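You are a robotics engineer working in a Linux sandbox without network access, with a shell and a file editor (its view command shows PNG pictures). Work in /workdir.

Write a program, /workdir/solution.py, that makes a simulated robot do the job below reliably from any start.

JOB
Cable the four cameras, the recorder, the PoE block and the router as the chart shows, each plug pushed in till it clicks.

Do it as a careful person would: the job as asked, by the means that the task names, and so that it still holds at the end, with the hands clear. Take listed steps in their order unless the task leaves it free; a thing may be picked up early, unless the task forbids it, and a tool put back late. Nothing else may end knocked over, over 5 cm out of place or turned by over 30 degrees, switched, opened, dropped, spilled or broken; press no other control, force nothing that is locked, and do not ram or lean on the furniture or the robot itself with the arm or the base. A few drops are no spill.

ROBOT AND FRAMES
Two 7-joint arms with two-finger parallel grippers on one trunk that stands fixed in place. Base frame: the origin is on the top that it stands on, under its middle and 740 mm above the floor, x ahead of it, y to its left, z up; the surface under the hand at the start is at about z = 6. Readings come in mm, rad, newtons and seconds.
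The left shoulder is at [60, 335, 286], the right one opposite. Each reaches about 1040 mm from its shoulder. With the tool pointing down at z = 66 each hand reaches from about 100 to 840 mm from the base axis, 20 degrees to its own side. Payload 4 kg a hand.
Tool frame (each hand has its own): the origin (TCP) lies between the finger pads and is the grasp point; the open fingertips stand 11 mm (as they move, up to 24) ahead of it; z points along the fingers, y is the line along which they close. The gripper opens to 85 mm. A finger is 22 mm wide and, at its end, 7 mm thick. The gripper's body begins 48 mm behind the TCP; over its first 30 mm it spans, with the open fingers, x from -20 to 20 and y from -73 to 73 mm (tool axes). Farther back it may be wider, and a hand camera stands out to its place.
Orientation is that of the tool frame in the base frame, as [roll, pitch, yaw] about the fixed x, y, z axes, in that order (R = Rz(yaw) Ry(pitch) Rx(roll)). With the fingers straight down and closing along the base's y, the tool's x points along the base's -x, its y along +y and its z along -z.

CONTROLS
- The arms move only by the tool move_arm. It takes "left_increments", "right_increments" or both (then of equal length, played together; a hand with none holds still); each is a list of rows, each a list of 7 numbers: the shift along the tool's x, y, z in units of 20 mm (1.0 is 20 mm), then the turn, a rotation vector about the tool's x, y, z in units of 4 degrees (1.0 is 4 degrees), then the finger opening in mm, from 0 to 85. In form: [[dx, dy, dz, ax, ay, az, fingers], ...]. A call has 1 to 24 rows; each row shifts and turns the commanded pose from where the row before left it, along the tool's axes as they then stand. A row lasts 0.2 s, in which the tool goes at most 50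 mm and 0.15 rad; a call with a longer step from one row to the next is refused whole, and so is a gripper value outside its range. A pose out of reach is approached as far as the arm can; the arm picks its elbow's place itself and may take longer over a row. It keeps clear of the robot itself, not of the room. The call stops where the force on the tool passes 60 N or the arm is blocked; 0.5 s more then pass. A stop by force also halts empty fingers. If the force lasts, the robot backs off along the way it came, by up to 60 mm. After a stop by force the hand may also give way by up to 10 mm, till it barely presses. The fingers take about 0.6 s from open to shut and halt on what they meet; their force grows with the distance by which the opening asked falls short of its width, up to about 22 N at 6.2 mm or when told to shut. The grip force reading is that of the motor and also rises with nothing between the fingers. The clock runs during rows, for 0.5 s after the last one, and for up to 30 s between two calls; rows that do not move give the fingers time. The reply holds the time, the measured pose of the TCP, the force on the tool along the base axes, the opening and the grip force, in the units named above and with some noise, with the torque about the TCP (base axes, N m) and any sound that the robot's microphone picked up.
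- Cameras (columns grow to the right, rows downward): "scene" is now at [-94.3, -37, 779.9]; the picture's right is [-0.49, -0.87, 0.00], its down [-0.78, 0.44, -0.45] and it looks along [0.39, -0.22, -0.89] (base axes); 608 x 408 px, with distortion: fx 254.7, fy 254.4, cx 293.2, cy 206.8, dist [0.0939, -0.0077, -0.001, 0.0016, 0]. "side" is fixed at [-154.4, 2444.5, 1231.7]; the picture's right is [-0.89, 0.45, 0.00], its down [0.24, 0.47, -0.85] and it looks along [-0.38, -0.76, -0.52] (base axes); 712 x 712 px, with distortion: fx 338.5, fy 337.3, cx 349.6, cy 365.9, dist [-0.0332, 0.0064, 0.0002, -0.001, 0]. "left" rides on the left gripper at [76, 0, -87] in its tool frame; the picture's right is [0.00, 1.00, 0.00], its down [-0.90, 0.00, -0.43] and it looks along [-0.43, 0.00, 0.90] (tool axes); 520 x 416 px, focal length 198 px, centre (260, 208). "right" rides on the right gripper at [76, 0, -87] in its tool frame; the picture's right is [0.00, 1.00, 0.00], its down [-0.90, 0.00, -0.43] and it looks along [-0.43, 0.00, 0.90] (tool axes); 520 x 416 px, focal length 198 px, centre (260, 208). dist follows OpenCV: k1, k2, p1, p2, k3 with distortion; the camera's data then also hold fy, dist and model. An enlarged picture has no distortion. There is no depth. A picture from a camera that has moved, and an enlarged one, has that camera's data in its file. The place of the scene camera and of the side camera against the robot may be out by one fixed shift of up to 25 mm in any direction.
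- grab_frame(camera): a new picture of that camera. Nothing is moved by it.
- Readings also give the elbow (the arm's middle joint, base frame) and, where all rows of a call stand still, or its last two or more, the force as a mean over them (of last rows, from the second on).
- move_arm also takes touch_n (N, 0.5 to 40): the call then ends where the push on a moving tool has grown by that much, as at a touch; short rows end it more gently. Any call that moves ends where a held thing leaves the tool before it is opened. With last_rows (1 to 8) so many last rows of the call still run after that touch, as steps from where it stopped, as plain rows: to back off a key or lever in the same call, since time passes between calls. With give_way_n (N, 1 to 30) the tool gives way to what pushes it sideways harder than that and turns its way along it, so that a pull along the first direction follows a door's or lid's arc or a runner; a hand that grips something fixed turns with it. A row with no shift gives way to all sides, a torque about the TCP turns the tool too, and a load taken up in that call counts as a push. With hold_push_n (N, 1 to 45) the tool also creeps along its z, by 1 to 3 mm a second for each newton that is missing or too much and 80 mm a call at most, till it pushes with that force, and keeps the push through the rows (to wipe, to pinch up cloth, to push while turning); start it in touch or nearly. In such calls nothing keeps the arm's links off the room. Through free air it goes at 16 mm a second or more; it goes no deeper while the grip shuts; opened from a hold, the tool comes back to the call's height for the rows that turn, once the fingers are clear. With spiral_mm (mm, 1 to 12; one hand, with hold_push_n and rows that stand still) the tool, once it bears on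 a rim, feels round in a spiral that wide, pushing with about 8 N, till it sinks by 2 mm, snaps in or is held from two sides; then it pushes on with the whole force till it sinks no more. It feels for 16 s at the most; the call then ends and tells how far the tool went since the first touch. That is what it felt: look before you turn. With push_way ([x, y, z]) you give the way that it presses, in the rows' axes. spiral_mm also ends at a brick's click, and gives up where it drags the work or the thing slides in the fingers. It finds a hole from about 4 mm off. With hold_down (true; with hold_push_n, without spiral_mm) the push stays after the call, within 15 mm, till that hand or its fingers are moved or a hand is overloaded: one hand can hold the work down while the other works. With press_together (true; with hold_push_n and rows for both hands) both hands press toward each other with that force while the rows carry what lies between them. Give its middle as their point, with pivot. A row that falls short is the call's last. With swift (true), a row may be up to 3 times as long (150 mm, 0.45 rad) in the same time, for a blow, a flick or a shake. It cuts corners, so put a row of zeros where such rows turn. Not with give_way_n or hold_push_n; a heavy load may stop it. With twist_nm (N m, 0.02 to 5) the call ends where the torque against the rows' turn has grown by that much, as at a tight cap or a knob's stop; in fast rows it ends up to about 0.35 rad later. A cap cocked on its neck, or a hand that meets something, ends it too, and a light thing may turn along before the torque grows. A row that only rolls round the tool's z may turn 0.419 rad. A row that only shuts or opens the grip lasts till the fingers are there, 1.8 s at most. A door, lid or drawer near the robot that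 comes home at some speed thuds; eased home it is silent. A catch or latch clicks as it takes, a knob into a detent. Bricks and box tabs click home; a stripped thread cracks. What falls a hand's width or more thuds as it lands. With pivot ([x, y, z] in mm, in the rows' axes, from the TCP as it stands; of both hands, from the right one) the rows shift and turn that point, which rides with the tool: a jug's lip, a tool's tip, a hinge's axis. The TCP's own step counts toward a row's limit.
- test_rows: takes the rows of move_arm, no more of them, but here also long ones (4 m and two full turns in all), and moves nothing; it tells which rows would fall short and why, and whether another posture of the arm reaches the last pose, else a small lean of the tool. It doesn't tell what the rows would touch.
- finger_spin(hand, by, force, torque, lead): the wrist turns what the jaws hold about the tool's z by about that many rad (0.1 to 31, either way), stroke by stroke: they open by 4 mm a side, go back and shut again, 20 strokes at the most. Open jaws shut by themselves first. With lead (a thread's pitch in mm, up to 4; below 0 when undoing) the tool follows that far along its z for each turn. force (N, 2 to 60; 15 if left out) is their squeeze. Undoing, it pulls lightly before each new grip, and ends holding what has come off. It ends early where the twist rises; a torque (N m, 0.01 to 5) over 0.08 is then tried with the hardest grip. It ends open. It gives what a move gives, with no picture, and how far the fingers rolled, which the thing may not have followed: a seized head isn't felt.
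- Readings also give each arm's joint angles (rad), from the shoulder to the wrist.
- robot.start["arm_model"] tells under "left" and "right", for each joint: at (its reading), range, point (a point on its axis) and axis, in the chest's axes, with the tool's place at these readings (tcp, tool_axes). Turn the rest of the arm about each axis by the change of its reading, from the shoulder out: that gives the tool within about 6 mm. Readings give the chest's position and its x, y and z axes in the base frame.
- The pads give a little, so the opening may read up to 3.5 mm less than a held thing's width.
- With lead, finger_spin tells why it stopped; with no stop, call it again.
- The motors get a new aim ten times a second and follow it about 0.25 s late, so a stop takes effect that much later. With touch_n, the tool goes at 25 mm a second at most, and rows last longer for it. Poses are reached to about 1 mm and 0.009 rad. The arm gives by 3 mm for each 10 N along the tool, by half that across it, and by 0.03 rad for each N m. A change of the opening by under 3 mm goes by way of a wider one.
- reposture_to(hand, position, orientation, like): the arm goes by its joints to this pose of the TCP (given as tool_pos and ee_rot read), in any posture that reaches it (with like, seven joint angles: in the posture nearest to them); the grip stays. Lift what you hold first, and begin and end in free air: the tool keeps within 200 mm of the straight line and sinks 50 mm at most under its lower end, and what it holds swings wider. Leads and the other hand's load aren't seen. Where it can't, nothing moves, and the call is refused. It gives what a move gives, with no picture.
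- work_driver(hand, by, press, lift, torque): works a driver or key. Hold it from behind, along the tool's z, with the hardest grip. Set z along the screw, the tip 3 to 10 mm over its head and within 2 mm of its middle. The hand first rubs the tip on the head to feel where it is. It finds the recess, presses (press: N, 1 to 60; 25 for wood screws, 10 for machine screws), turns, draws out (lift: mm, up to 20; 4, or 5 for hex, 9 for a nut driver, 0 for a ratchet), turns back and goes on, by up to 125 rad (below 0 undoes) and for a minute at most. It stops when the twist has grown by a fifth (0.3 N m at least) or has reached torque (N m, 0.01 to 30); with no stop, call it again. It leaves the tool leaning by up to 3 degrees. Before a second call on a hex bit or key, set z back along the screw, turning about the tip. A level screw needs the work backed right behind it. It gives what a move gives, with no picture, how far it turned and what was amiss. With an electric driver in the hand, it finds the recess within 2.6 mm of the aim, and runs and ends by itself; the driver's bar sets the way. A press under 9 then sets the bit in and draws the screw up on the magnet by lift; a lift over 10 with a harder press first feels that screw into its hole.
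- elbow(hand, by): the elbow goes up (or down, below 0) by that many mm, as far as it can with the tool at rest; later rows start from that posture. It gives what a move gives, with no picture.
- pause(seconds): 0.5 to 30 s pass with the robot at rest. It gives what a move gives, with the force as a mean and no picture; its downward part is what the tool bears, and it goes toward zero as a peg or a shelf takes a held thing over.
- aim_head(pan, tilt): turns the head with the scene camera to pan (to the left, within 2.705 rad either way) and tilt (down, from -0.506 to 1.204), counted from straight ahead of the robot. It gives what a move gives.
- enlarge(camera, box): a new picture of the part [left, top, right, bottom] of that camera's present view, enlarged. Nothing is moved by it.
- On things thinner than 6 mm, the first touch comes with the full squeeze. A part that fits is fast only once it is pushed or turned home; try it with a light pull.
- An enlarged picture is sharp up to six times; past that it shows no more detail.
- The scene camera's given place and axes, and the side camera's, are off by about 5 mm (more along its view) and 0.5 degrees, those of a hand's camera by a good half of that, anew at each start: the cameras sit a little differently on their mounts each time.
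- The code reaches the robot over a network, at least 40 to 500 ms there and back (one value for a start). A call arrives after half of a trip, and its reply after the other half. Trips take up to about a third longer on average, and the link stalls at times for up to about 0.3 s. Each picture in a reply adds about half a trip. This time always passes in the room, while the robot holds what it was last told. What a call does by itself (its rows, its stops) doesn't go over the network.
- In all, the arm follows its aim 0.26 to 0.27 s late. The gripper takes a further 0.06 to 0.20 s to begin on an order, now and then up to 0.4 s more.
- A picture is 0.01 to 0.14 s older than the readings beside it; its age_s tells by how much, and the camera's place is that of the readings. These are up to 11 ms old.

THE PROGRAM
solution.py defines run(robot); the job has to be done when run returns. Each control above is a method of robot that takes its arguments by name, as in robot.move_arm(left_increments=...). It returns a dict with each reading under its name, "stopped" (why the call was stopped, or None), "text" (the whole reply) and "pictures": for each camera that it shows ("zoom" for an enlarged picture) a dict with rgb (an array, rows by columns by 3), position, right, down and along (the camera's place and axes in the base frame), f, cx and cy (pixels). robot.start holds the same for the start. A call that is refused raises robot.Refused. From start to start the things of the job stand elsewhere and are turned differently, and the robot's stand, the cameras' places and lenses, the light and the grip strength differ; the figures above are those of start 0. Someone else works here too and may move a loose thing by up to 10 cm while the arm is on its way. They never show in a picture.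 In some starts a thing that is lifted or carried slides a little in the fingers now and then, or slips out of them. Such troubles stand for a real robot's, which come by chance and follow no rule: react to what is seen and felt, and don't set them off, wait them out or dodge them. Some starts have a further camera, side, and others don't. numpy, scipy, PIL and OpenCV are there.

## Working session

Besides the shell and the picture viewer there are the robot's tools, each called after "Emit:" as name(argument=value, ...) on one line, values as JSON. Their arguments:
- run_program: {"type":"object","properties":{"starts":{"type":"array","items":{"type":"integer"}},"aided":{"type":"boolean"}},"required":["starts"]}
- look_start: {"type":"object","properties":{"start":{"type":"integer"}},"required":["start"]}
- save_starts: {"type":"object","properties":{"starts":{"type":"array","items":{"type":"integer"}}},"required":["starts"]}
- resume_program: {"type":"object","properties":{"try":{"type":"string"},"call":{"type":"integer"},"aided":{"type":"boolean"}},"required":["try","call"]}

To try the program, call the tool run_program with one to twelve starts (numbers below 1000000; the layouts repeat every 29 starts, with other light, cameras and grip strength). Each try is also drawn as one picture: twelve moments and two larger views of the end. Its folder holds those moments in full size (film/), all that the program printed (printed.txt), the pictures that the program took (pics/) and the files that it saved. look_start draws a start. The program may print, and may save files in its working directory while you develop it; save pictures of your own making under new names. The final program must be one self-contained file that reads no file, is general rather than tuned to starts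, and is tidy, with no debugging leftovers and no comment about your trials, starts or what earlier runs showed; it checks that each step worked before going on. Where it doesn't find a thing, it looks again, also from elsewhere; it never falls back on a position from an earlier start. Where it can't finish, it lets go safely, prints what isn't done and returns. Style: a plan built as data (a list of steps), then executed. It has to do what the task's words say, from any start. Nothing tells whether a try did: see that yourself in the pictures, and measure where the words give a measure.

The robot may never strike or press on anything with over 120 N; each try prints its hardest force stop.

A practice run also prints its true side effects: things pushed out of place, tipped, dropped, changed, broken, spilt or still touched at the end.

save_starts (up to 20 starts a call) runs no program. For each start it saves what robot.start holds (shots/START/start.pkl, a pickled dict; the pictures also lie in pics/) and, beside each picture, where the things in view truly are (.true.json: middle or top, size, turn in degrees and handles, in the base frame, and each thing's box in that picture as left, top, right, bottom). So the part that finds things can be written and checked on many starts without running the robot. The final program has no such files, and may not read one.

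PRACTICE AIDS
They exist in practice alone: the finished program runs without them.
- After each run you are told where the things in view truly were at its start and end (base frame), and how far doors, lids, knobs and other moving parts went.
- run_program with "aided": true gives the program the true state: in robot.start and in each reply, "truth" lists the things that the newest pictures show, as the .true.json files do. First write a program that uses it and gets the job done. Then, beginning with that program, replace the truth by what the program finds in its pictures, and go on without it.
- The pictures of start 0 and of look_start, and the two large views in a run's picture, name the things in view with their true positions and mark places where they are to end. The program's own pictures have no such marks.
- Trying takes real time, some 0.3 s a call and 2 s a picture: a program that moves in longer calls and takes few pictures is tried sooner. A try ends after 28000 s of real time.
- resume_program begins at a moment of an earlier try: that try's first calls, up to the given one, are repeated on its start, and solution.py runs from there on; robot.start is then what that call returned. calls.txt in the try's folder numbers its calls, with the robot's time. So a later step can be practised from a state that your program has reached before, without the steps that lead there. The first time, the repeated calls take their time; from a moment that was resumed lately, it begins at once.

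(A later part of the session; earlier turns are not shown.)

Emit:
run_program(starts=[159,188,217,246,162,191,220,249,129,158,139,120])

```text
start 159: the program ran to its end; ended at 774 s after 410 calls; force stops 0; side effects: none; picture: runs/045_start159/film.png
truly, at the start (base frame, mm): white patch lead middle [201.0, 116.0, 3.0]; first white patch plug middle [307.0, 128.0, 5.0], turned -109.0 degrees; second white patch plug middle [277.0, 41.0, 5.0], turned -109.0 degrees; red patch lead middle [222.0, -237.0, 4.0]; first red patch plug middle [287.0, -150.0, 5.0], turned -61.0 degrees; second red patch plug middle [326.0, -231.0, 5.0], turned -61.0 degrees; orange patch lead middle [263.0, 286.0, 3.0]; first orange patch plug middle [358.0, 335.0, 5.0], turned -88.0 degrees; second orange patch plug middle [361.0, 243.0, 5.0], turned -88.0 degrees; first black patch plug middle [285.0, -408.0, 5.0], turned -124.0 degrees; purple patch lead middle [245.0, -14.0, 3.0]; first purple patch plug middle [349.0, 24.0, 5.0], turned -99.0 degrees; second purple patch plug middle [334.0, -67.0, 5.0], turned -99.0 degrees; pink patch lead middle [244.0, -315.0, 6.0]; first pink patch plug middle [341.0, -276.0, 5.0], turned -94.0 degrees; second pink patch plug middle [339.0, -364.0, 5.0], turned -92.0 degrees
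truly, at the end (base frame, mm): white patch lead middle [215.0, 110.0, 3.0]; first white patch plug middle [316.0, 92.0, 5.0], turned -124.0 degrees; second white patch plug middle [284.0, 40.0, 5.0], turned -109.0 degrees; red patch lead middle [321.0, 76.0, 14.0]; first red patch plug middle [426.0, 128.0, 10.0], turned -90.0 degrees; second red patch plug middle [405.0, 21.0, 16.0], turned -90.0 degrees; orange patch lead middle [322.0, 69.0, 10.0]; first orange patch plug middle [420.0, 150.0, 10.0], turned -85.0 degrees; second orange patch plug middle [405.0, -11.0, 16.0], turned -90.0 degrees; black patch lead middle [180.0, -392.0, 3.0]; first black patch plug middle [285.0, -408.0, 5.0], turned -124.0 degrees; second black patch plug middle [234.0, -484.0, 5.0], turned -124.0 degrees; purple patch lead middle [246.0, -15.0, 3.0]; first purple patch plug middle [349.0, 17.0, 5.0], turned -102.0 degrees; second purple patch plug middle [334.0, -67.0, 5.0], turned -99.0 degrees; pink patch lead middle [256.0, -161.0, 3.0]

start 188: the program ran to its end; ended at 801 s after 376 calls; force stops 0; side effects: none; picture: runs/045_start188/film.png
truly, at the start (base frame, mm): white patch lead middle [201.0, 116.0, 3.0]; first white patch plug middle [307.0, 128.0, 5.0], turned -109.0 degrees; second white patch plug middle [277.0, 41.0, 5.0], turned -109.0 degrees; red patch lead middle [222.0, -237.0, 4.0]; first red patch plug middle [287.0, -150.0, 5.0], turned -61.0 degrees; second red patch plug middle [326.0, -231.0, 5.0], turned -61.0 degrees; orange patch lead middle [263.0, 286.0, 3.0]; first orange patch plug middle [358.0, 335.0, 5.0], turned -88.0 degrees; second orange patch plug middle [361.0, 243.0, 5.0], turned -88.0 degrees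; black patch lead middle [180.0, -392.0, 3.0]; first black patch plug middle [285.0, -408.0, 5.0], turned -124.0 degrees; second black patch plug middle [234.0, -484.0, 5.0], turned -124.0 degrees; purple patch lead middle [245.0, -14.0, 3.0]; first purple patch plug middle [349.0, 24.0, 5.0], turned -99.0 degrees; second purple patch plug middle [334.0, -67.0, 5.0], turned -99.0 degrees; pink patch lead middle [244.0, -315.0, 6.0]
truly, at the end (base frame, mm): white patch lead middle [220.0, 114.0, 3.0]; first white patch plug middle [312.0, 89.0, 5.0], turned -131.0 degrees; second white patch plug middle [291.0, 43.0, 5.0], turned -111.0 degrees; red patch lead middle [329.0, 85.0, 13.0]; first red patch plug middle [441.0, 132.0, 11.0], turned -92.0 degrees; second red patch plug middle [405.0, 21.0, 16.0], turned -90.0 degrees; orange patch lead middle [322.0, 68.0, 10.0]; first orange patch plug middle [421.0, 151.0, 10.0], turned -83.0 degrees; second orange patch plug middle [405.0, -11.0, 16.0], turned -90.0 degrees; black patch lead middle [180.0, -392.0, 3.0]; first black patch plug middle [285.0, -408.0, 5.0], turned -124.0 degrees; purple patch lead middle [245.0, -14.0, 3.0]; first purple patch plug middle [349.0, 22.0, 5.0], turned -100.0 degrees; second purple patch plug middle [334.0, -67.0, 5.0], turned -99.0 degrees; pink patch lead middle [257.0, -154.0, 3.0]; first pink patch plug middle [352.0, -199.0, 5.0], turned -142.0 degrees

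start 217: the program ran to its end; ended at 510 s after 264 calls; force stops 0; side effects: none; picture: runs/045_start217/film.png
truly, at the start (base frame, mm): white patch lead middle [201.0, 116.0, 3.0]; first white patch plug middle [307.0, 128.0, 5.0], turned -109.0 degrees; second white patch plug middle [277.0, 41.0, 5.0], turned -109.0 degrees; red patch lead middle [222.0, -237.0, 4.0]; first red patch plug middle [287.0, -150.0, 5.0], turned -61.0 degrees; second red patch plug middle [326.0, -231.0, 5.0], turned -61.0 degrees; orange patch lead middle [263.0, 286.0, 3.0]; first orange patch plug middle [358.0, 335.0, 5.0], turned -88.0 degrees; second orange patch plug middle [361.0, 243.0, 5.0], turned -88.0 degrees; black patch lead middle [180.0, -392.0, 3.0]; first black patch plug middle [285.0, -408.0, 5.0], turned -124.0 degrees; purple patch lead middle [245.0, -14.0, 3.0]; first purple patch plug middle [349.0, 24.0, 5.0], turned -99.0 degrees; second purple patch plug middle [334.0, -67.0, 5.0], turned -99.0 degrees; pink patch lead middle [244.0, -315.0, 6.0]; first pink patch plug middle [341.0, -276.0, 5.0], turned -94.0 degrees
truly, at the end (base frame, mm): white patch lead middle [206.0, 116.0, 3.0]; first white patch plug middle [310.0, 131.0, 5.0], turned -108.0 degrees; second white patch plug middle [286.0, 47.0, 5.0], turned -105.0 degrees; red patch lead middle [323.0, 89.0, 13.0]; first red patch plug middle [429.0, 147.0, 10.0], turned -90.0 degrees; second red patch plug middle [405.0, 21.0, 16.0], turned -90.0 degrees; orange patch lead middle [318.0, 47.0, 10.0]; first orange patch plug middle [420.0, 114.0, 9.0], turned -79.0 degrees; second orange patch plug middle [405.0, -11.0, 16.0], turned -90.0 degrees;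 black patch lead middle [180.0, -392.0, 3.0]; first black patch plug middle [285.0, -408.0, 5.0], turned -124.0 degrees; second black patch plug middle [234.0, -484.0, 5.0], turned -124.0 degrees; purple patch lead middle [245.0, -14.0, 3.0]; first purple patch plug middle [348.0, 23.0, 5.0], turned -100.0 degrees; second purple patch plug middle [334.0, -67.0, 5.0], turned -99.0 degrees; pink patch lead middle [256.0, -153.0, 3.0]

start 246: the program ran to its end; ended at 549 s after 277 calls; force stops 0; side effects: none; picture: runs/045_start246/film.png
truly, at the start (base frame, mm): white patch lead middle [201.0, 116.0, 3.0]; first white patch plug middle [307.0, 128.0, 5.0], turned -109.0 degrees; second white patch plug middle [277.0, 41.0, 5.0], turned -109.0 degrees; red patch lead middle [222.0, -237.0, 4.0]; first red patch plug middle [287.0, -150.0, 5.0], turned -61.0 degrees; second red patch plug middle [326.0, -231.0, 5.0], turned -61.0 degrees; orange patch lead middle [263.0, 286.0, 3.0]; first orange patch plug middle [358.0, 335.0, 5.0], turned -88.0 degrees; second orange patch plug middle [361.0, 243.0, 5.0], turned -88.0 degrees; black patch lead middle [180.0, -392.0, 3.0]; first black patch plug middle [285.0, -408.0, 5.0], turned -124.0 degrees; purple patch lead middle [245.0, -14.0, 3.0]; first purple patch plug middle [349.0, 24.0, 5.0], turned -99.0 degrees; second purple patch plug middle [334.0, -67.0, 5.0], turned -99.0 degrees; pink patch lead middle [244.0, -315.0, 6.0]; first pink patch plug middle [341.0, -276.0, 5.0], turned -94.0 degrees
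truly, at the end (base frame, mm): white patch lead middle [208.0, 112.0, 3.0]; first white patch plug middle [299.0, 94.0, 5.0], turned -128.0 degrees; second white patch plug middle [290.0, 54.0, 5.0], turned -102.0 degrees; red patch lead middle [324.0, 79.0, 16.0]; first red patch plug middle [434.0, 125.0, 15.0], turned -89.0 degrees; second red patch plug middle [405.0, 21.0, 16.0], turned -90.0 degrees; orange patch lead middle [332.0, 69.0, 11.0]; first orange patch plug middle [441.0, 149.0, 11.0], turned -82.0 degrees; second orange patch plug middle [405.0, -11.0, 16.0], turned -90.0 degrees; black patch lead middle [180.0, -392.0, 3.0]; first black patch plug middle [285.0, -408.0, 5.0], turned -124.0 degrees; second black patch plug middle [234.0, -484.0, 5.0], turned -124.0 degrees; purple patch lead middle [245.0, -14.0, 3.0]; first purple patch plug middle [349.0, 24.0, 5.0], turned -99.0 degrees; second purple patch plug middle [334.0, -67.0, 5.0], turned -99.0 degrees; pink patch lead middle [257.0, -157.0, 3.0]

start 162: the program ran to its end; ended at 520 s after 260 calls; force stops 0; side effects: none; picture: runs/045_start162/film.png
truly, at the start (base frame, mm): white patch lead middle [149.0, 10.0, 5.0]; first white patch plug middle [255.0, -3.0, 5.0], turned -123.0 degrees; second white patch plug middle [203.0, -82.0, 5.0], turned -124.0 degrees; red patch lead middle [198.0, -241.0, 3.0]; first red patch plug middle [293.0, -194.0, 5.0], turned -89.0 degrees; second red patch plug middle [295.0, -286.0, 5.0], turned -89.0 degrees; orange patch lead middle [159.0, 219.0, 3.0]; first orange patch plug middle [265.0, 231.0, 5.0], turned -109.0 degrees; second orange patch plug middle [235.0, 144.0, 5.0], turned -109.0 degrees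; first black patch plug middle [198.0, -400.0, 5.0], turned -87.0 degrees; second black patch plug middle [203.0, -492.0, 5.0], turned -87.0 degrees; purple patch lead middle [186.0, -83.0, 3.0]; first purple patch plug middle [289.0, -54.0, 5.0], turned -100.0 degrees; second purple patch plug middle [273.0, -144.0, 5.0], turned -100.0 degrees; pink patch lead middle [166.0, -408.0, 5.0]; first pink patch plug middle [243.0, -333.0, 5.0], turned -71.0 degrees
truly, at the end (base frame, mm): white patch lead middle [149.0, 10.0, 5.0]; first white patch plug middle [255.0, -3.0, 5.0], turned -123.0 degrees; second white patch plug middle [203.0, -82.0, 5.0], turned -124.0 degrees; red patch lead middle [270.0, 24.0, 11.0]; first red patch plug middle [377.0, 76.0, 10.0], turned -87.0 degrees; second red patch plug middle [355.0, -29.0, 16.0], turned -90.0 degrees; orange patch lead middle [280.0, 18.0, 9.0]; first orange patch plug middle [387.0, 99.0, 11.0], turned -83.0 degrees; second orange patch plug middle [355.0, -61.0, 16.0], turned -90.0 degrees; black patch lead middle [104.0, -451.0, 3.0]; first black patch plug middle [198.0, -400.0, 5.0], turned -87.0 degrees; second black patch plug middle [203.0, -492.0, 5.0], turned -87.0 degrees; purple patch lead middle [186.0, -83.0, 3.0]; first purple patch plug middle [289.0, -54.0, 5.0], turned -100.0 degrees; second purple patch plug middle [273.0, -144.0, 5.0], turned -100.0 degrees; pink patch lead middle [166.0, -408.0, 5.0]

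start 191: the program ran to its end; ended at 552 s after 291 calls; force stops 0; side effects: none; picture: runs/045_start191/film.png
truly, at the start (base frame, mm): white patch lead middle [149.0, 10.0, 5.0]; first white patch plug middle [255.0, -3.0, 5.0], turned -123.0 degrees; second white patch plug middle [203.0, -82.0, 5.0], turned -124.0 degrees; red patch lead middle [198.0, -241.0, 3.0]; first red patch plug middle [293.0, -194.0, 5.0], turned -89.0 degrees; second red patch plug middle [295.0, -286.0, 5.0], turned -89.0 degrees; orange patch lead middle [160.0, 219.0, 3.0]; first orange patch plug middle [265.0, 231.0, 5.0], turned -109.0 degrees; second orange patch plug middle [235.0, 144.0, 5.0], turned -109.0 degrees; black patch lead middle [104.0, -451.0, 3.0]; first black patch plug middle [198.0, -400.0, 5.0], turned -87.0 degrees; second black patch plug middle [203.0, -492.0, 5.0], turned -87.0 degrees; purple patch lead middle [186.0, -83.0, 3.0]; first purple patch plug middle [289.0, -54.0, 5.0], turned -100.0 degrees; second purple patch plug middle [273.0, -144.0, 5.0], turned -100.0 degrees; pink patch lead middle [166.0, -408.0, 5.0]
truly, at the end (base frame, mm): white patch lead middle [149.0, 10.0, 5.0]; first white patch plug middle [255.0, -4.0, 5.0], turned -122.0 degrees; red patch lead middle [278.0, 40.0, 10.0]; first red patch plug middle [387.0, 91.0, 12.0], turned -93.0 degrees; second red patch plug middle [355.0, -29.0, 16.0], turned -90.0 degrees; orange patch lead middle [270.0, 1.0, 10.0]; first orange patch plug middle [373.0, 62.0, 11.0], turned -88.0 degrees; second orange patch plug middle [355.0, -61.0, 16.0], turned -90.0 degrees; black patch lead middle [104.0, -451.0, 3.0]; first black patch plug middle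 [198.0, -400.0, 5.0], turned -87.0 degrees; second black patch plug middle [203.0, -492.0, 5.0], turned -87.0 degrees; purple patch lead middle [186.0, -83.0, 3.0]; first purple patch plug middle [289.0, -54.0, 5.0], turned -100.0 degrees; second purple patch plug middle [273.0, -144.0, 5.0], turned -100.0 degrees; pink patch lead middle [166.0, -408.0, 5.0]; first pink patch plug middle [243.0, -333.0, 5.0], turned -71.0 degrees

start 220: the program ran to its end; ended at 697 s after 301 calls; force stops 0; side effects: none; picture: runs/045_start220/film.png
truly, at the start (base frame, mm): white patch lead middle [149.0, 10.0, 5.0]; first white patch plug middle [255.0, -3.0, 5.0], turned -123.0 degrees; red patch lead middle [198.0, -241.0, 3.0]; first red patch plug middle [293.0, -194.0, 5.0], turned -89.0 degrees; second red patch plug middle [295.0, -286.0, 5.0], turned -89.0 degrees; orange patch lead middle [159.0, 219.0, 3.0]; purple patch lead middle [186.0, -83.0, 3.0]; first purple patch plug middle [289.0, -54.0, 5.0], turned -100.0 degrees; second purple patch plug middle [273.0, -144.0, 5.0], turned -100.0 degrees; pink patch lead middle [166.0, -408.0, 5.0]; first pink patch plug middle [243.0, -333.0, 5.0], turned -71.0 degrees; second pink patch plug middle [272.0, -421.0, 5.0], turned -71.0 degrees; second bench bullet lead middle [552.0, 70.0, 12.0]; second bench bullet lead socket middle [533.0, 95.0, 10.0], turned -79.0 degrees; first bench bullet lead socket middle [486.0, 92.0, 10.0], turned -91.0 degrees; first bench bullet lead middle [540.0, 110.0, 4.0]
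truly, at the end (base frame, mm): white patch lead middle [149.0, 8.0, 5.0]; red patch lead middle [269.0, 38.0, 11.0]; first red patch plug middle [369.0, 105.0, 16.0], turned -90.0 degrees; second red patch plug middle [355.0, -29.0, 16.0], turned -90.0 degrees; orange patch lead middle [288.0, 9.0, 9.0]; first orange patch plug middle [403.0, 84.0, 13.0], turned -77.0 degrees; second orange patch plug middle [355.0, -61.0, 16.0], turned -90.0 degrees; black patch lead middle [104.0, -451.0, 3.0]; first black patch plug middle [198.0, -400.0, 5.0], turned -87.0 degrees; second black patch plug middle [203.0, -492.0, 5.0], turned -87.0 degrees; purple patch lead middle [186.0, -83.0, 3.0]; first purple patch plug middle [289.0, -54.0, 5.0], turned -100.0 degrees; second purple patch plug middle [273.0, -144.0, 5.0], turned -100.0 degrees; pink patch lead middle [166.0, -408.0, 5.0]; first pink patch plug middle [243.0, -333.0, 5.0], turned -71.0 degrees; second pink patch plug middle [272.0, -421.0, 5.0], turned -71.0 degrees
truly, parts that move: first purple patch plug latch turns from 0 (shut) to 8 (open) degrees: -0 at the start, -0 to -0 on the way, -0 at the end; second purple patch plug latch turns from 0 (shut) to 8 (open) degrees: -0 at the start, -0 to -0 on the way, -0 at the end; first red patch plug latch turns from 0 (shut) to 8 (open) degrees: -0 at the start, -0 to 8 on the way, -0 at the end; first white patch plug latch turns from 0 (shut) to 8 (open) degrees: -0 at the start, -0 to -0 on the way, -0 at the end; second red patch plug latch turns from 0 (shut) to 8 (open) degrees: -0 at the start, -0 to -0 on the way, -0 at the end; first pink patch plug latch turns from 0 (shut) to 8 (open) degrees: -0 at the start, -0 to -0 on the way, -0 at the end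; second orange patch plug latch turns from 0 (shut) to 8 (open) degrees: -0 at the start, -0 to -0 on the way, -0 at the end; first orange patch plug latch turns from 0 (shut) to 8 (open) degrees: -0 at the start, -0 to 1.1 on the way, -0 at the end

start 249: the program ran to its end; ended at 618 s after 265 calls; force stops 0; side effects: none; picture: runs/045_start249/film.png
truly, at the start (base frame, mm): white patch lead middle [149.0, 10.0, 5.0]; first white patch plug middle [255.0, -3.0, 5.0], turned -123.0 degrees; red patch lead middle [198.0, -241.0, 3.0]; first red patch plug middle [293.0, -194.0, 5.0], turned -89.0 degrees; second red patch plug middle [295.0, -286.0, 5.0], turned -89.0 degrees; orange patch lead middle [159.0, 219.0, 3.0]; purple patch lead middle [186.0, -83.0, 3.0]; first purple patch plug middle [289.0, -54.0, 5.0], turned -100.0 degrees; second purple patch plug middle [273.0, -144.0, 5.0], turned -100.0 degrees; second pink patch plug middle [272.0, -421.0, 5.0], turned -71.0 degrees; second bench bullet lead middle [552.0, 70.0, 12.0]; second bench bullet lead socket middle [533.0, 95.0, 10.0], turned -79.0 degrees; first bench bullet lead socket middle [486.0, 92.0, 10.0], turned -91.0 degrees; first bench bullet lead middle [540.0, 110.0, 4.0]; second red patch plug latch middle [308.0, -286.0, 10.0], turned to -0.0 degrees (shut 0.0, open 8.0); second pink patch plug latch middle [285.0, -417.0, 10.0], turned to -0.0 degrees (shut 0.0, open 8.0)
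truly, at the end (base frame, mm): white patch lead middle [148.0, 10.0, 5.0]; red patch lead middle [271.0, 24.0, 12.0]; first red patch plug middle [378.0, 76.0, 10.0], turned -88.0 degrees; second red patch plug middle [355.0, -29.0, 16.0], turned -90.0 degrees; orange patch lead middle [279.0, 20.0, 9.0]; first orange patch plug middle [384.0, 98.0, 10.0], turned -86.0 degrees; second orange patch plug middle [355.0, -61.0, 16.0], turned -90.0 degrees; black patch lead middle [104.0, -451.0, 3.0]; first black patch plug middle [198.0, -400.0, 5.0], turned -87.0 degrees; second black patch plug middle [203.0, -492.0, 5.0], turned -87.0 degrees; purple patch lead middle [186.0, -83.0, 3.0]; first purple patch plug middle [289.0, -52.0, 5.0], turned -99.0 degrees; second purple patch plug middle [273.0, -144.0, 5.0], turned -100.0 degrees; pink patch lead middle [166.0, -408.0, 5.0]; first pink patch plug middle [243.0, -333.0, 5.0], turned -71.0 degrees; second pink patch plug middle [272.0, -421.0, 5.0], turned -71.0 degrees
truly, parts that move: second red patch plug latch turns from 0 (shut) to 8 (open) degrees: -0 at the start, -0 to -0 on the way, -0 at the end; second pink patch plug latch turns from 0 (shut) to 8 (open) degrees: -0 at the start, -0 to -0 on the way, -0 at the end; first purple patch plug latch turns from 0 (shut) to 8 (open) degrees: -0 at the start, -0 to -0 on the way, -0 at the end; first white patch plug latch turns from 0 (shut) to 8 (open) degrees: -0 at the start, -0 to -0 on the way, -0 at the end; second purple patch plug latch turns from 0 (shut) to 8 (open) degrees: -0 at the start, -0 to -0 on the way, -0 at the end; first red patch plug latch turns from 0 (shut) to 8 (open) degrees: -0 at the start, -0 to -0 on the way, -0 at the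 end; second white patch plug latch turns from 0 (shut) to 8 (open) degrees: -0 at the start, -0 to -0 on the way, -0 at the end; second orange patch plug latch turns from 0 (shut) to 8 (open) degrees: -0 at the start, -0 to -0 on the way, -0 at the end

start 129: the program ran to its end; ended at 484 s after 233 calls; force stops 0; side effects: none; picture: runs/045_start129/film.png
truly, at the start (base frame, mm): second white patch plug middle [223.0, 23.0, 5.0], turned -82.0 degrees; red patch lead middle [208.0, -147.0, 3.0]; first red patch plug middle [304.0, -100.0, 5.0], turned -90.0 degrees; second red patch plug middle [304.0, -192.0, 5.0], turned -90.0 degrees; orange patch lead middle [146.0, 220.0, 3.0]; first orange patch plug middle [250.0, 242.0, 5.0], turned -104.0 degrees; second orange patch plug middle [228.0, 152.0, 5.0], turned -104.0 degrees; black patch lead middle [213.0, -331.0, 3.0]; first black patch plug middle [319.0, -343.0, 5.0], turned -123.0 degrees; second black patch plug middle [270.0, -421.0, 5.0], turned -122.0 degrees; purple patch lead middle [209.0, -99.0, 6.0]; first purple patch plug middle [303.0, -51.0, 5.0], turned -89.0 degrees; second purple patch plug middle [305.0, -143.0, 5.0], turned -88.0 degrees; pink patch lead middle [140.0, -200.0, 5.0]; first pink patch plug middle [227.0, -137.0, 5.0], turned -79.0 degrees; second pink patch plug middle [243.0, -228.0, 5.0], turned -80.0 degrees
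truly, at the end (base frame, mm): white patch lead middle [132.0, 59.0, 3.0]; red patch lead middle [274.0, 128.0, 13.0]; first red patch plug middle [383.0, 176.0, 12.0], turned -84.0 degrees; second red patch plug middle [355.0, 71.0, 16.0], turned -90.0 degrees; orange patch lead middle [276.0, 117.0, 10.0]; first orange patch plug middle [379.0, 199.0, 10.0], turned -80.0 degrees; black patch lead middle [213.0, -331.0, 3.0]; first black patch plug middle [319.0, -343.0, 5.0], turned -123.0 degrees; second black patch plug middle [270.0, -421.0, 5.0], turned -122.0 degrees; purple patch lead middle [206.0, -99.0, 5.0]; first purple patch plug middle [302.0, -49.0, 5.0], turned -88.0 degrees; second purple patch plug middle [300.0, -145.0, 5.0], turned -89.0 degrees; pink patch lead middle [139.0, -196.0, 3.0]; first pink patch plug middle [222.0, -124.0, 5.0], turned -75.0 degrees; second pink patch plug middle [244.0, -228.0, 5.0], turned -81.0 degrees; first bench bullet lead socket middle [415.0, 178.0, 14.0], turned -84.0 degrees

start 158: the program ran to its end; ended at 570 s after 291 calls; force stops 0; side effects: none; picture: runs/045_start158/film.png
truly, at the start (base frame, mm): white patch lead middle [121.0, 55.0, 3.0]; first white patch plug middle [210.0, 114.0, 5.0], turned -82.0 degrees; second white patch plug middle [223.0, 23.0, 5.0], turned -82.0 degrees; red patch lead middle [208.0, -147.0, 3.0]; first red patch plug middle [304.0, -100.0, 5.0], turned -90.0 degrees; second red patch plug middle [304.0, -192.0, 5.0], turned -90.0 degrees; orange patch lead middle [146.0, 220.0, 3.0]; first orange patch plug middle [250.0, 241.0, 5.0], turned -104.0 degrees; second orange patch plug middle [228.0, 152.0, 5.0], turned -104.0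 degrees; black patch lead middle [213.0, -331.0, 3.0]; first black patch plug middle [319.0, -344.0, 5.0], turned -123.0 degrees; second black patch plug middle [269.0, -421.0, 5.0], turned -122.0 degrees; purple patch lead middle [209.0, -99.0, 6.0]; first purple patch plug middle [303.0, -51.0, 5.0], turned -89.0 degrees; second purple patch plug middle [305.0, -143.0, 5.0], turned -89.0 degrees; pink patch lead middle [140.0, -200.0, 5.0]
truly, at the end (base frame, mm): white patch lead middle [131.0, 67.0, 3.0]; first white patch plug middle [229.0, 111.0, 5.0], turned -91.0 degrees; second white patch plug middle [226.0, 20.0, 5.0], turned -91.0 degrees; red patch lead middle [271.0, 129.0, 13.0]; first red patch plug middle [377.0, 181.0, 10.0], turned -91.0 degrees; second red patch plug middle [355.0, 71.0, 16.0], turned -90.0 degrees; orange patch lead middle [271.0, 120.0, 10.0]; first orange patch plug middle [369.0, 202.0, 9.0], turned -86.0 degrees; second orange patch plug middle [355.0, 39.0, 16.0], turned -90.0 degrees; black patch lead middle [213.0, -331.0, 3.0]; first black patch plug middle [319.0, -344.0, 5.0], turned -123.0 degrees; second black patch plug middle [269.0, -421.0, 5.0], turned -122.0 degrees; purple patch lead middle [206.0, -99.0, 5.0]; first purple patch plug middle [302.0, -51.0, 5.0], turned -89.0 degrees; second purple patch plug middle [299.0, -146.0, 5.0], turned -90.0 degrees; pink patch lead middle [140.0, -196.0, 3.0]

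start 139: the program ran to its end; ended at 801 s after 502 calls; force stops 0; side effects: rig orange plug a is still touched; picture: runs/045_start139/film.png
truly, at the start (base frame, mm): white patch lead middle [203.0, 107.0, 3.0]; first white patch plug middle [299.0, 155.0, 5.0], turned -89.0 degrees; second white patch plug middle [300.0, 63.0, 5.0], turned -89.0 degrees; red patch lead middle [189.0, -78.0, 3.0]; first red patch plug middle [286.0, -34.0, 5.0], turned -91.0 degrees; second red patch plug middle [284.0, -126.0, 5.0], turned -91.0 degrees; orange patch lead middle [219.0, 356.0, 3.0]; first orange patch plug middle [316.0, 400.0, 5.0], turned -91.0 degrees; second orange patch plug middle [314.0, 308.0, 5.0], turned -91.0 degrees; black patch lead middle [209.0, -391.0, 3.0]; first black patch plug middle [291.0, -324.0, 5.0], turned -77.0 degrees; second black patch plug middle [313.0, -413.0, 5.0], turned -77.0 degrees; purple patch lead middle [220.0, 49.0, 5.0]; first purple patch plug middle [312.0, 104.0, 5.0], turned -85.0 degrees; second purple patch plug middle [318.0, 12.0, 5.0], turned -84.0 degrees; pink patch lead middle [172.0, -184.0, 3.0]
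truly, at the end (base frame, mm): white patch lead middle [196.0, 122.0, 3.0]; first white patch plug middle [265.0, 222.0, 5.0], turned -58.0 degrees; second white patch plug middle [305.0, 82.0, 5.0], turned -83.0 degrees; red patch lead middle [189.0, -78.0, 3.0]; first red patch plug middle [286.0, -34.0, 5.0], turned -91.0 degrees; second red patch plug middle [284.0, -126.0, 5.0], turned -91.0 degrees; orange patch lead middle [259.0, 81.0, 45.0]; first orange patch plug middle [266.0, 123.0, 74.0], turned -90.0 degrees; second orange patch plug middle [405.0, 89.0, 16.0], turned -90.0 degrees; black patch lead middle [209.0, -391.0, 3.0]; purple patch lead middle [221.0, 51.0, 5.0]; first purple patch plug middle [314.0, 104.0, 5.0], turned -86.0 degrees; second purple patch plug middle [319.0, 12.0, 5.0], turned -85.0 degrees; pink patch lead middle [172.0, -184.0, 3.0]; first orange patch plug latch middle [280.0, 123.0, 74.0], turned to -0.0 degrees (shut 0.0, open 8.0); second white patch plug latch middle [318.0, 83.0, 10.0], turned to -0.0 degrees (shut 0.0, open 8.0)
truly, parts that move: first orange patch plug latch turns from 0 (shut) to 8 (open) degrees: -0 at the start, -0 to -0 on the way, -0 at the end; second white patch plug latch turns from 0 (shut) to 8 (open) degrees: -0 at the start, -0 to -0 on the way, -0 at the end

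start 120: the program ran to its end; ended at 695 s after 328 calls; force stops 0; side effects: none; picture: runs/045_start120/film.png
truly, at the start (base frame, mm): white patch lead middle [198.0, -84.0, 5.0]; first white patch plug middle [265.0, -7.0, 5.0], turned -67.0 degrees; second white patch plug middle [301.0, -70.0, 5.0], turned -58.0 degrees; red patch lead middle [267.0, -213.0, 3.0]; first red patch plug middle [372.0, -193.0, 5.0], turned -105.0 degrees; second red patch plug middle [349.0, -282.0, 5.0], turned -105.0 degrees; orange patch lead middle [149.0, 90.0, 3.0]; first orange patch plug middle [249.0, 125.0, 5.0], turned -97.0 degrees; second orange patch plug middle [239.0, 34.0, 5.0], turned -96.0 degrees; black patch lead middle [202.0, -536.0, 3.0]; first black patch plug middle [278.0, -461.0, 5.0], turned -71.0 degrees; second black patch plug middle [308.0, -548.0, 5.0], turned -71.0 degrees; purple patch lead middle [267.0, -84.0, 3.0]; first purple patch plug middle [352.0, -18.0, 5.0], turned -78.0 degrees; second purple patch plug middle [369.0, -110.0, 5.0], turned -77.0 degrees; pink patch lead middle [223.0, -410.0, 3.0]
truly, at the end (base frame, mm): white patch lead middle [204.0, -77.0, 5.0]; first white patch plug middle [275.0, 6.0, 5.0], turned -64.0 degrees; second white patch plug middle [306.0, -79.0, 5.0], turned -63.0 degrees; red patch lead middle [322.0, 28.0, 13.0]; first red patch plug middle [429.0, 81.0, 11.0], turned -91.0 degrees; second red patch plug middle [405.0, -29.0, 16.0], turned -90.0 degrees; orange patch lead middle [321.0, 19.0, 10.0]; first orange patch plug middle [420.0, 100.0, 9.0], turned -85.0 degrees; second orange patch plug middle [405.0, -61.0, 16.0], turned -90.0 degrees; black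 patch lead middle [202.0, -536.0, 3.0]; first black patch plug middle [278.0, -461.0, 5.0], turned -71.0 degrees; second black patch plug middle [308.0, -548.0, 5.0], turned -71.0 degrees; purple patch lead middle [267.0, -84.0, 3.0]; first purple patch plug middle [352.0, -18.0, 5.0], turned -78.0 degrees; second purple patch plug middle [369.0, -110.0, 5.0], turned -77.0 degrees; pink patch lead middle [223.0, -410.0, 3.0]
```

```bash
cd /workdir && cat dev/st.sh && dev/st.sh 045 'REGRIP\|FELT\|ALOFT\|SEATED.*camera\|gripped as\|END\|CAP\|' | cut -c1-220
```

```text
#!/bin/bash
for d in runs/$1_start*; do echo "== ${d##*start}"; grep "PULLED\|PARTED\|B IS\|TIP OVER\|tipped \[\|fallen\|TROUBLE\|HELD\|FETCH\|HEARD\|landed\|$2zzz" $d/log.txt | sed 's/ -\?0.0 0.0>/>/g' | cut -c1-${3:-130}; done
== 120
 181.2 gripped as False False <150.3 90.1 8.5 | 5.6>
 198.5 PULLED True
 204.2 landed <12.5 92.8 8.7 | -0.0 0.0 -0.2> [1.2, 0.5, -0.4]
 288.4 SEATED orange camera C
 413.0 gripped as False False <101.2 97.8 8.5 | -8.0>
 429.0 landed <9.5 116.5 13.6 | -0.1 -0.2 -0.2> [0.9, 0.8, 0.6]
 437.0 landed <22.9 57.2 14.3 | 0.1 0.1 0.1> [3.5, 1.4, 0.4]
 565.6 TROUBLE the plug did not click
 591.9 gripped as False False <30.2 70.8 8.5 | 4.2>
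 621.8 landed <21.4 57.7 8.5 | 0.1 -0.0 0.1> [1.9, 1.4, 0.1]
 679.6 SEATED red camera B
 694.6 END {'recorder PoE 2', 'camera C', 'recorder PoE 3', 'camera B'}
== 129
 148.1 gripped as False False <146.2 88.8 8.1 | -0.5>
 163.4    HEARD thud
 163.4 TROUBLE the left hand lost what it held
 175.2 gripped as True False <93.9 97.3 9.4 | 22.8 -0.0 -8.0>
 191.5 PULLED True
 196.7 landed <11.8 81.4 8.3 | 0.0 -0.1 -0.0> [-0.1, -0.1, 0.8]
 258.9 fallen <42.6 30.9 8.1 | 29.9> False
 272.6 SEATED orange camera C
 385.8 fallen <41.1 34.2 8.1 | 27.9> False
 385.8 FETCH <78.2 53.9 10.0 | 27.9 -0.0 -10.0> <68.1 68.0 12.6 | -0.0 -0.0 -10.0> 0
 405.2 REGRIP <27.0 66.5 7.6 | 0.2 -0.2 -0.2> 20.0 <-1.1 1.5 0.0 | 0.4 -0.0 -0.0> 0.23
 407.4 ALOFT [160878, 80418, 138, 80419, 10004, 24, 160876, 10055, 15]
 435.4 FELT [-2.82, -0.52, -3.97]
 469.2 SEATED red camera B
 483.2 END {'camera C', 'recorder PoE 2', 'camera B', 'recorder PoE 3'}
== 139
 222.4 gripped as False False <146.6 90.3 8.3 | 7.9>
 236.5 TROUBLE something lay in the fingers' way
 268.2 TROUBLE the socket of camera C was not found
 289.9 TROUBLE the socket of camera C was not found
 310.8 TROUBLE the socket of camera C was not found
 325.8 TROUBLE the socket of camera C was not found
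 325.8 TROUBLE the socket of camera C was not found
 416.9 TROUBLE the socket of camera C was not found
 435.7 TROUBLE the socket of camera C was not found
 449.6 TROUBLE the socket of camera C was not found
 468.4 TROUBLE the socket of camera C was not found
 488.2 TROUBLE the socket of camera C was not found
 488.2 TROUBLE the socket of camera C was not found
 587.6 TROUBLE the socket of camera C was not found
 604.7 TROUBLE the socket of camera C was not found
 624.4 TROUBLE the socket of camera C was not found
 643.3 TROUBLE the socket of camera C was not found
 662.0 TROUBLE the socket of camera C was not found
 662.0 TROUBLE the socket of camera C was not found
 756.2 TROUBLE the socket of camera C was not found
 775.9 TROUBLE the socket of camera C was not found
 791.0 TROUBLE the socket of camera C was not found
 800.7 CAP
== 158
 146.5 gripped as False False <147.0 88.5 8.7 | -1.2>
 161.0    HEARD thud
 166.3 PULLED True
 170.3 landed <11.0 80.1 20.3 | -0.1 -0.3 -0.1> [3.2, -0.4, -0.1]
 176.4 landed <12.7 98.9 11.1 | 0.0 -0.1 -0.0> [2.8, -1.2, -0.4]
 237.5 TROUBLE the plug slipped from the fingers
 238.9 TROUBLE the right hand lost what it held
 293.9 gripped as False False <17.8 102.5 10.8 | 3.5>
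 306.1 landed <13.2 93.7 10.7 | -0.0 0.1 -0.0> [-0.7, 0.2, 0.8]
 366.8 SEATED orange camera C
 463.2 FETCH <72.9 63.9 10.6 | 24.0> <68.1 68.0 12.6 | 0.0> 0
 481.8 REGRIP <28.6 68.2 9.8 | 0.0 -0.1 -0.1> 21.6 <-8.1 -1.3 0.0 | 5.2 0.0 -0.0> 0.83
 486.2 REGRIP <24.1 68.5 9.6 | -0.2 -0.4 -0.1> 21.2 <-4.0 -0.0 -0.0 | 1.8> 0.82
 491.9 REGRIP <25.0 67.8 9.9 | 0.1 -0.8 -0.2> 21.1 <-3.8 0.2 0.0 | -0.6 -0.0 -0.0> 0.8
 498.4 landed <24.4 59.3 10.3 | 0.4 -0.7 0.4> [4.7, 0.9, -0.8]
 558.8 SEATED red camera B
 569.6 END {'recorder PoE 3', 'recorder PoE 2', 'camera B', 'camera C'}
== 159
 195.1 gripped as False False <141.6 88.6 8.4 | 12.0>
 218.3 PULLED True
 222.6 landed <13.7 92.7 21.9 | 0.0 -0.1 -0.2> [0.7, 0.5, 1.5]
 228.6 landed <9.7 69.3 14.7 | 0.1> [0.7, -0.1, -0.4]
 233.6 landed <18.0 110.0 34.5 | -0.0> [2.3, -0.8, 0.2]
 235.2 TROUBLE the socket of camera C found no flat place
 245.2 FETCH <106.5 132.1 10.3 | -9.9> <65.8 106.0 12.6 | -0.0> 0
 266.0 REGRIP <33.2 104.3 8.6 | 0.3 -0.5 -0.2> 7.6 <-17.5 -1.2 0.0 | 4.8 -0.0 -0.0> 0.21
 272.0 REGRIP <32.0 103.4 7.8 | -0.0 -0.5 0.1> 7.1 <-20.5 -2.7 0.0 | 4.2 -0.0 -0.0> 0.26
 278.1 REGRIP <31.7 101.2 10.1 | 0.3 -1.2 -0.6> 7.5 <-20.7 -1.2 0.0 | 2.4> 0.22
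 278.1 TROUBLE the fingers did not get onto the socket of camera C
 298.2 gripped as False False <19.9 107.4 10.8 | -4.7>
 310.6 landed <13.8 99.3 10.9 | -0.1 0.3 -0.0> [0.3, -0.1, -0.5]
 373.6 SEATED orange camera C
 474.3 TROUBLE the red plug does not sit well in the fingers
 520.6 gripped as False False <22.6 55.4 11.0 | 13.2>
 532.7 landed <22.5 56.9 14.2 | 0.1 -0.1 0.1> [0.6, 1.0, 1.2]
 538.7 landed <9.2 116.3 28.8 | 0.0 -0.1 0.0> [-1.1, 0.1, 0.9]
 545.2 landed <16.1 75.0 19.3 | 0.1 -0.1 0.1> [0.3, -1.3, 1.5]
 549.7 landed <11.3 98.9 29.6 | -0.3 0.1 -0.2> [-0.7, -0.6, -0.3]
 551.3 TROUBLE the socket of camera B found no flat place
 567.5 gripped as False False <20.3 71.7 10.8 | 3.8>
 595.1 TROUBLE something lay in the fingers' way
 608.9 gripped as False False <19.0 68.3 8.4 | 7.0>
 635.8 TROUBLE something lay in the fingers' way
 649.4 gripped as False False <20.0 66.0 8.4 | 7.2>
 674.3 TROUBLE something lay in the fingers' way
 688.1 gripped as False False <25.1 53.3 8.4 | 14.1>
 708.2 landed <11.9 117.0 31.2 | -0.7 -0.5 0.0> [-0.1, -0.1, 0.9]
 716.4 landed <22.7 57.4 8.7 | -0.4 -0.1 0.1> [0.9, -0.4, -0.1]
 765.6 SEATED red camera B
 774.1 END {'recorder PoE 2', 'recorder PoE 3', 'camera B', 'camera C'}
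== 162
 166.8 gripped as False False <144.9 87.1 8.8 | 11.3>
 192.4    HEARD thud
 196.6 PULLED True
 200.2 landed <9.7 68.5 19.6 | 0.2 0.1 -0.1> [0.1, -0.7, 0.5]
 204.8 landed <14.5 91.8 31.8 | 0.2 0.1 -0.2> [0.6, 0.3, -0.1]
 210.5 landed <17.0 111.2 21.6 | -0.4 0.1 -0.1> [1.0, 0.1, 0.7]
 212.1 TROUBLE the socket of camera C found no flat place
 229.2 gripped as True False <52.2 108.2 11.1 | -1.8>
 242.8 landed <18.8 116.2 11.0 | -0.0 -0.0 0.4> [0.5, -0.4, 0.5]
 311.7 SEATED orange camera C
 437.2 gripped as True False <23.7 57.1 8.8 | 21.4>
 455.2 landed <22.8 57.6 8.6 | 0.3 -0.1 -0.0> [0.7, 2.1, 1.2]
 509.2 SEATED red camera B
 519.5 END {'recorder PoE 3', 'recorder PoE 2', 'camera C', 'camera B'}
== 188
 224.6 gripped as False False <139.9 87.8 8.6 | 12.5>
 242.9 PULLED True
 248.8 landed <9.1 87.0 10.8 | -0.0 0.3 0.0> [1.3, 0.5, 1.4]
 320.5 fallen <48.4 38.5 8.6 | 11.9> False
 336.3 SEATED orange camera C
 480.0 fallen <48.7 37.2 8.6 | 11.9> False
 480.0 FETCH <89.8 45.9 10.5 | 11.9 -0.0 -20.0> <68.1 68.0 12.6 | 0.0 -0.0 -20.0> 0
 499.2 TROUBLE something lay in the fingers' way
 517.0 fallen <48.3 37.2 8.6 | 11.9> False
 517.0 FETCH <89.4 45.8 10.5 | 11.9 -0.0 -20.0> <68.1 68.0 12.6 | 0.0 -0.0 -20.0> 0
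 536.7 TROUBLE something lay in the fingers' way
 554.6 fallen <47.5 37.9 8.6 | 11.9> False
 554.6 FETCH <88.6 46.5 10.5 | 11.9 -0.0 -20.0> <68.1 68.0 12.6 | 0.0 -0.0 -20.0> 0
 586.3 REGRIP <27.9 67.9 8.7 | 0.2 -0.0 -0.1> 19.9 <-0.7 0.9 0.0 | 1.0> 0.23
 588.9 ALOFT [160877, 80420, 26, 80417, 10006, 13, 160876, 10053, 134]
 591.3 TROUBLE a cable was caught on its way
 625.4 gripped as True True <30.2 64.8 11.1 | -0.2 -0.0 -16.6>
 652.2 ALOFT [150795, 168, 20, 10141, 72, 12, 150796, 169, 130]
 654.9 TROUBLE a cable was caught on its way
 684.8 fallen <36.5 68.1 8.6 | -4.1> False
 692.6 gripped as True True <36.5 68.1 8.6 | -4.1>
 713.6 ALOFT [80719, 134, 18, 10105, 60, 11, 150791, 147, 129]
 740.7 FELT [-6.44, -0.45, -3.33]
 792.7 SEATED red camera B
 801.0 CAP
== 191
 158.3 gripped as False False <147.3 87.7 8.5 | 11.1>
 173.5    HEARD thud
 183.9 TROUBLE the left hand lost what it held
 199.9 gripped as True False <128.1 136.2 8.5 | -19.3>
 216.7 PULLED True
 220.7 landed <9.9 68.7 10.8 | -0.0 -0.1 -0.0> [1.5, -0.4, 0.9]
 222.3 TROUBLE the socket of camera C was gripped by its edges
 238.8 gripped as True False <33.5 74.4 12.2 | 5.5 -0.0 -28.0>
 260.1 landed <9.4 68.7 7.8 | -0.0 0.1 -0.2> [0.8, 0.2, 0.2]
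 314.3 fallen <25.4 116.3 8.5 | -31.9> False
 330.2 SEATED orange camera C
 449.0 fallen <25.7 116.4 8.5 | -31.9> False
 456.6 gripped as True True <25.7 116.4 8.5 | -31.9>
 469.6 ALOFT [80755, 148, 20558, 122, 181, 90582, 140797, 52, 10439]
 499.9 FELT [-3.7, -0.45, -3.95]
 536.1 SEATED red camera B
 552.0 END {'camera B', 'recorder PoE 3', 'camera C', 'recorder PoE 2'}
== 217
 201.5 gripped as False False <140.5 87.7 8.4 | 12.0>
 217.6    HEARD thud
 217.6 PULLED True
 222.0 landed <12.3 87.0 15.0 | 0.0 0.1 -0.1> [1.1, -0.4, 0.7]
 226.4 landed <15.2 104.7 25.9 | -0.1 0.1 -0.1> [0.1, -0.4, -0.2]
 233.5 landed <9.6 68.8 8.7 | -0.0 -0.2 0.3> [0.0, 0.3, 0.1]
 305.8 SEATED orange camera C
 422.7 gripped as True False <40.4 104.5 9.9 | -14.2 -0.0 9.5>
 440.0 landed <10.8 105.7 8.1 | -0.1 0.0 -0.1> [0.5, 0.2, 0.3]
 496.5 SEATED red camera B
 509.6 END {'recorder PoE 2', 'camera B', 'recorder PoE 3', 'camera C'}
== 220
 219.5 gripped as False False <144.7 87.5 8.1 | 11.0>
 242.5    HEARD thud
 242.5 PULLED True
 246.9 landed <15.1 94.1 28.0 | 0.1 0.1 0.1> [-0.2, 0.4, 1.8]
 254.1 landed <9.6 68.9 19.1 | 0.1 0.1 0.1> [-0.1, 0.2, -0.1]
 260.3 landed <17.7 111.0 27.7 | -0.0 -0.3 0.3> [0.6, -1.0, 0.7]
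 262.2 TROUBLE the socket of camera C found no flat place
 284.4 gripped as True False <43.5 107.4 10.5 | -3.6>
 305.1 landed <16.4 104.8 10.8 | -0.2 0.1 0.0> [0.5, -1.7, -0.3]
 387.7 SEATED orange camera C
 535.0 gripped as True False <23.4 58.7 8.1 | 17.8>
 558.0 landed <9.7 117.4 8.3 | 0.3> [0.3, -0.5, 1.8]
 678.0 SEATED red camera B
 695.9 END {'camera B', 'recorder PoE 3', 'camera C', 'recorder PoE 2'}
== 246
 196.3 gripped as False False <140.2 88.0 8.3 | 12.3>
 215.6    HEARD thud
 215.6 TROUBLE the left hand lost what it held
 229.9 gripped as True False <81.0 67.3 17.0 | 35.7 -0.0 -28.0>
 245.7 PULLED True
 250.3 landed <12.2 88.5 12.0 | -0.2 0.1 -0.1> [0.0, 0.4, 1.1]
 256.2 landed <16.2 105.6 11.7 | -0.2 -0.2 0.4> [0.1, -0.7, 0.8]
 322.6 fallen <29.3 48.0 8.3 | 28.0> False
 335.5 SEATED orange camera C
 458.5 fallen <29.5 47.7 8.3 | 28.0> False
 466.3 gripped as True True <29.5 47.7 8.3 | 28.0>
 479.1 ALOFT [150804, 163, 6, 10155, 75, 8, 150797, 163, 6]
 496.5 FELT [-3.15, 0.38, -2.86]
 536.9 SEATED red camera B
 549.3 END {'recorder PoE 3', 'camera B', 'recorder PoE 2', 'camera C'}
== 249
 233.1 gripped as False False <146.8 87.4 8.7 | 11.3>
 251.8    HEARD thud, thud
 256.8 PULLED True
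 260.3 landed <11.5 69.5 28.5 | 0.2 -0.3 -0.0> [1.2, 0.3, 0.7]
 268.2 landed <12.4 86.8 8.7 | 0.2 -0.3 -0.0> [0.2, 0.3, 0.5]
 347.5 SEATED orange camera C
 482.4 FETCH <73.4 62.3 10.6 | 31.9> <68.1 68.0 12.6 | 0.0> 0
 512.8 REGRIP <27.9 68.3 9.6 | 0.1 -0.1 0.2> 21.6 <-7.3 -1.2 0.0 | 5.5 0.0 -0.0> 0.82
 519.2 REGRIP <21.7 68.9 9.4 | 0.1 -0.3 0.1> 21.2 <-0.8 -0.4 0.0 | 2.0> 0.82
 526.7 landed <9.0 116.9 27.7 | -0.0 -0.2 0.1> [0.6, -0.8, 0.0]
 536.4 landed <22.6 57.5 9.4 | 0.2 0.1 -0.1> [2.5, 1.4, 0.0]
 602.9 SEATED red camera B
 617.1 END {'recorder PoE 3', 'recorder PoE 2', 'camera C', 'camera B'}
```

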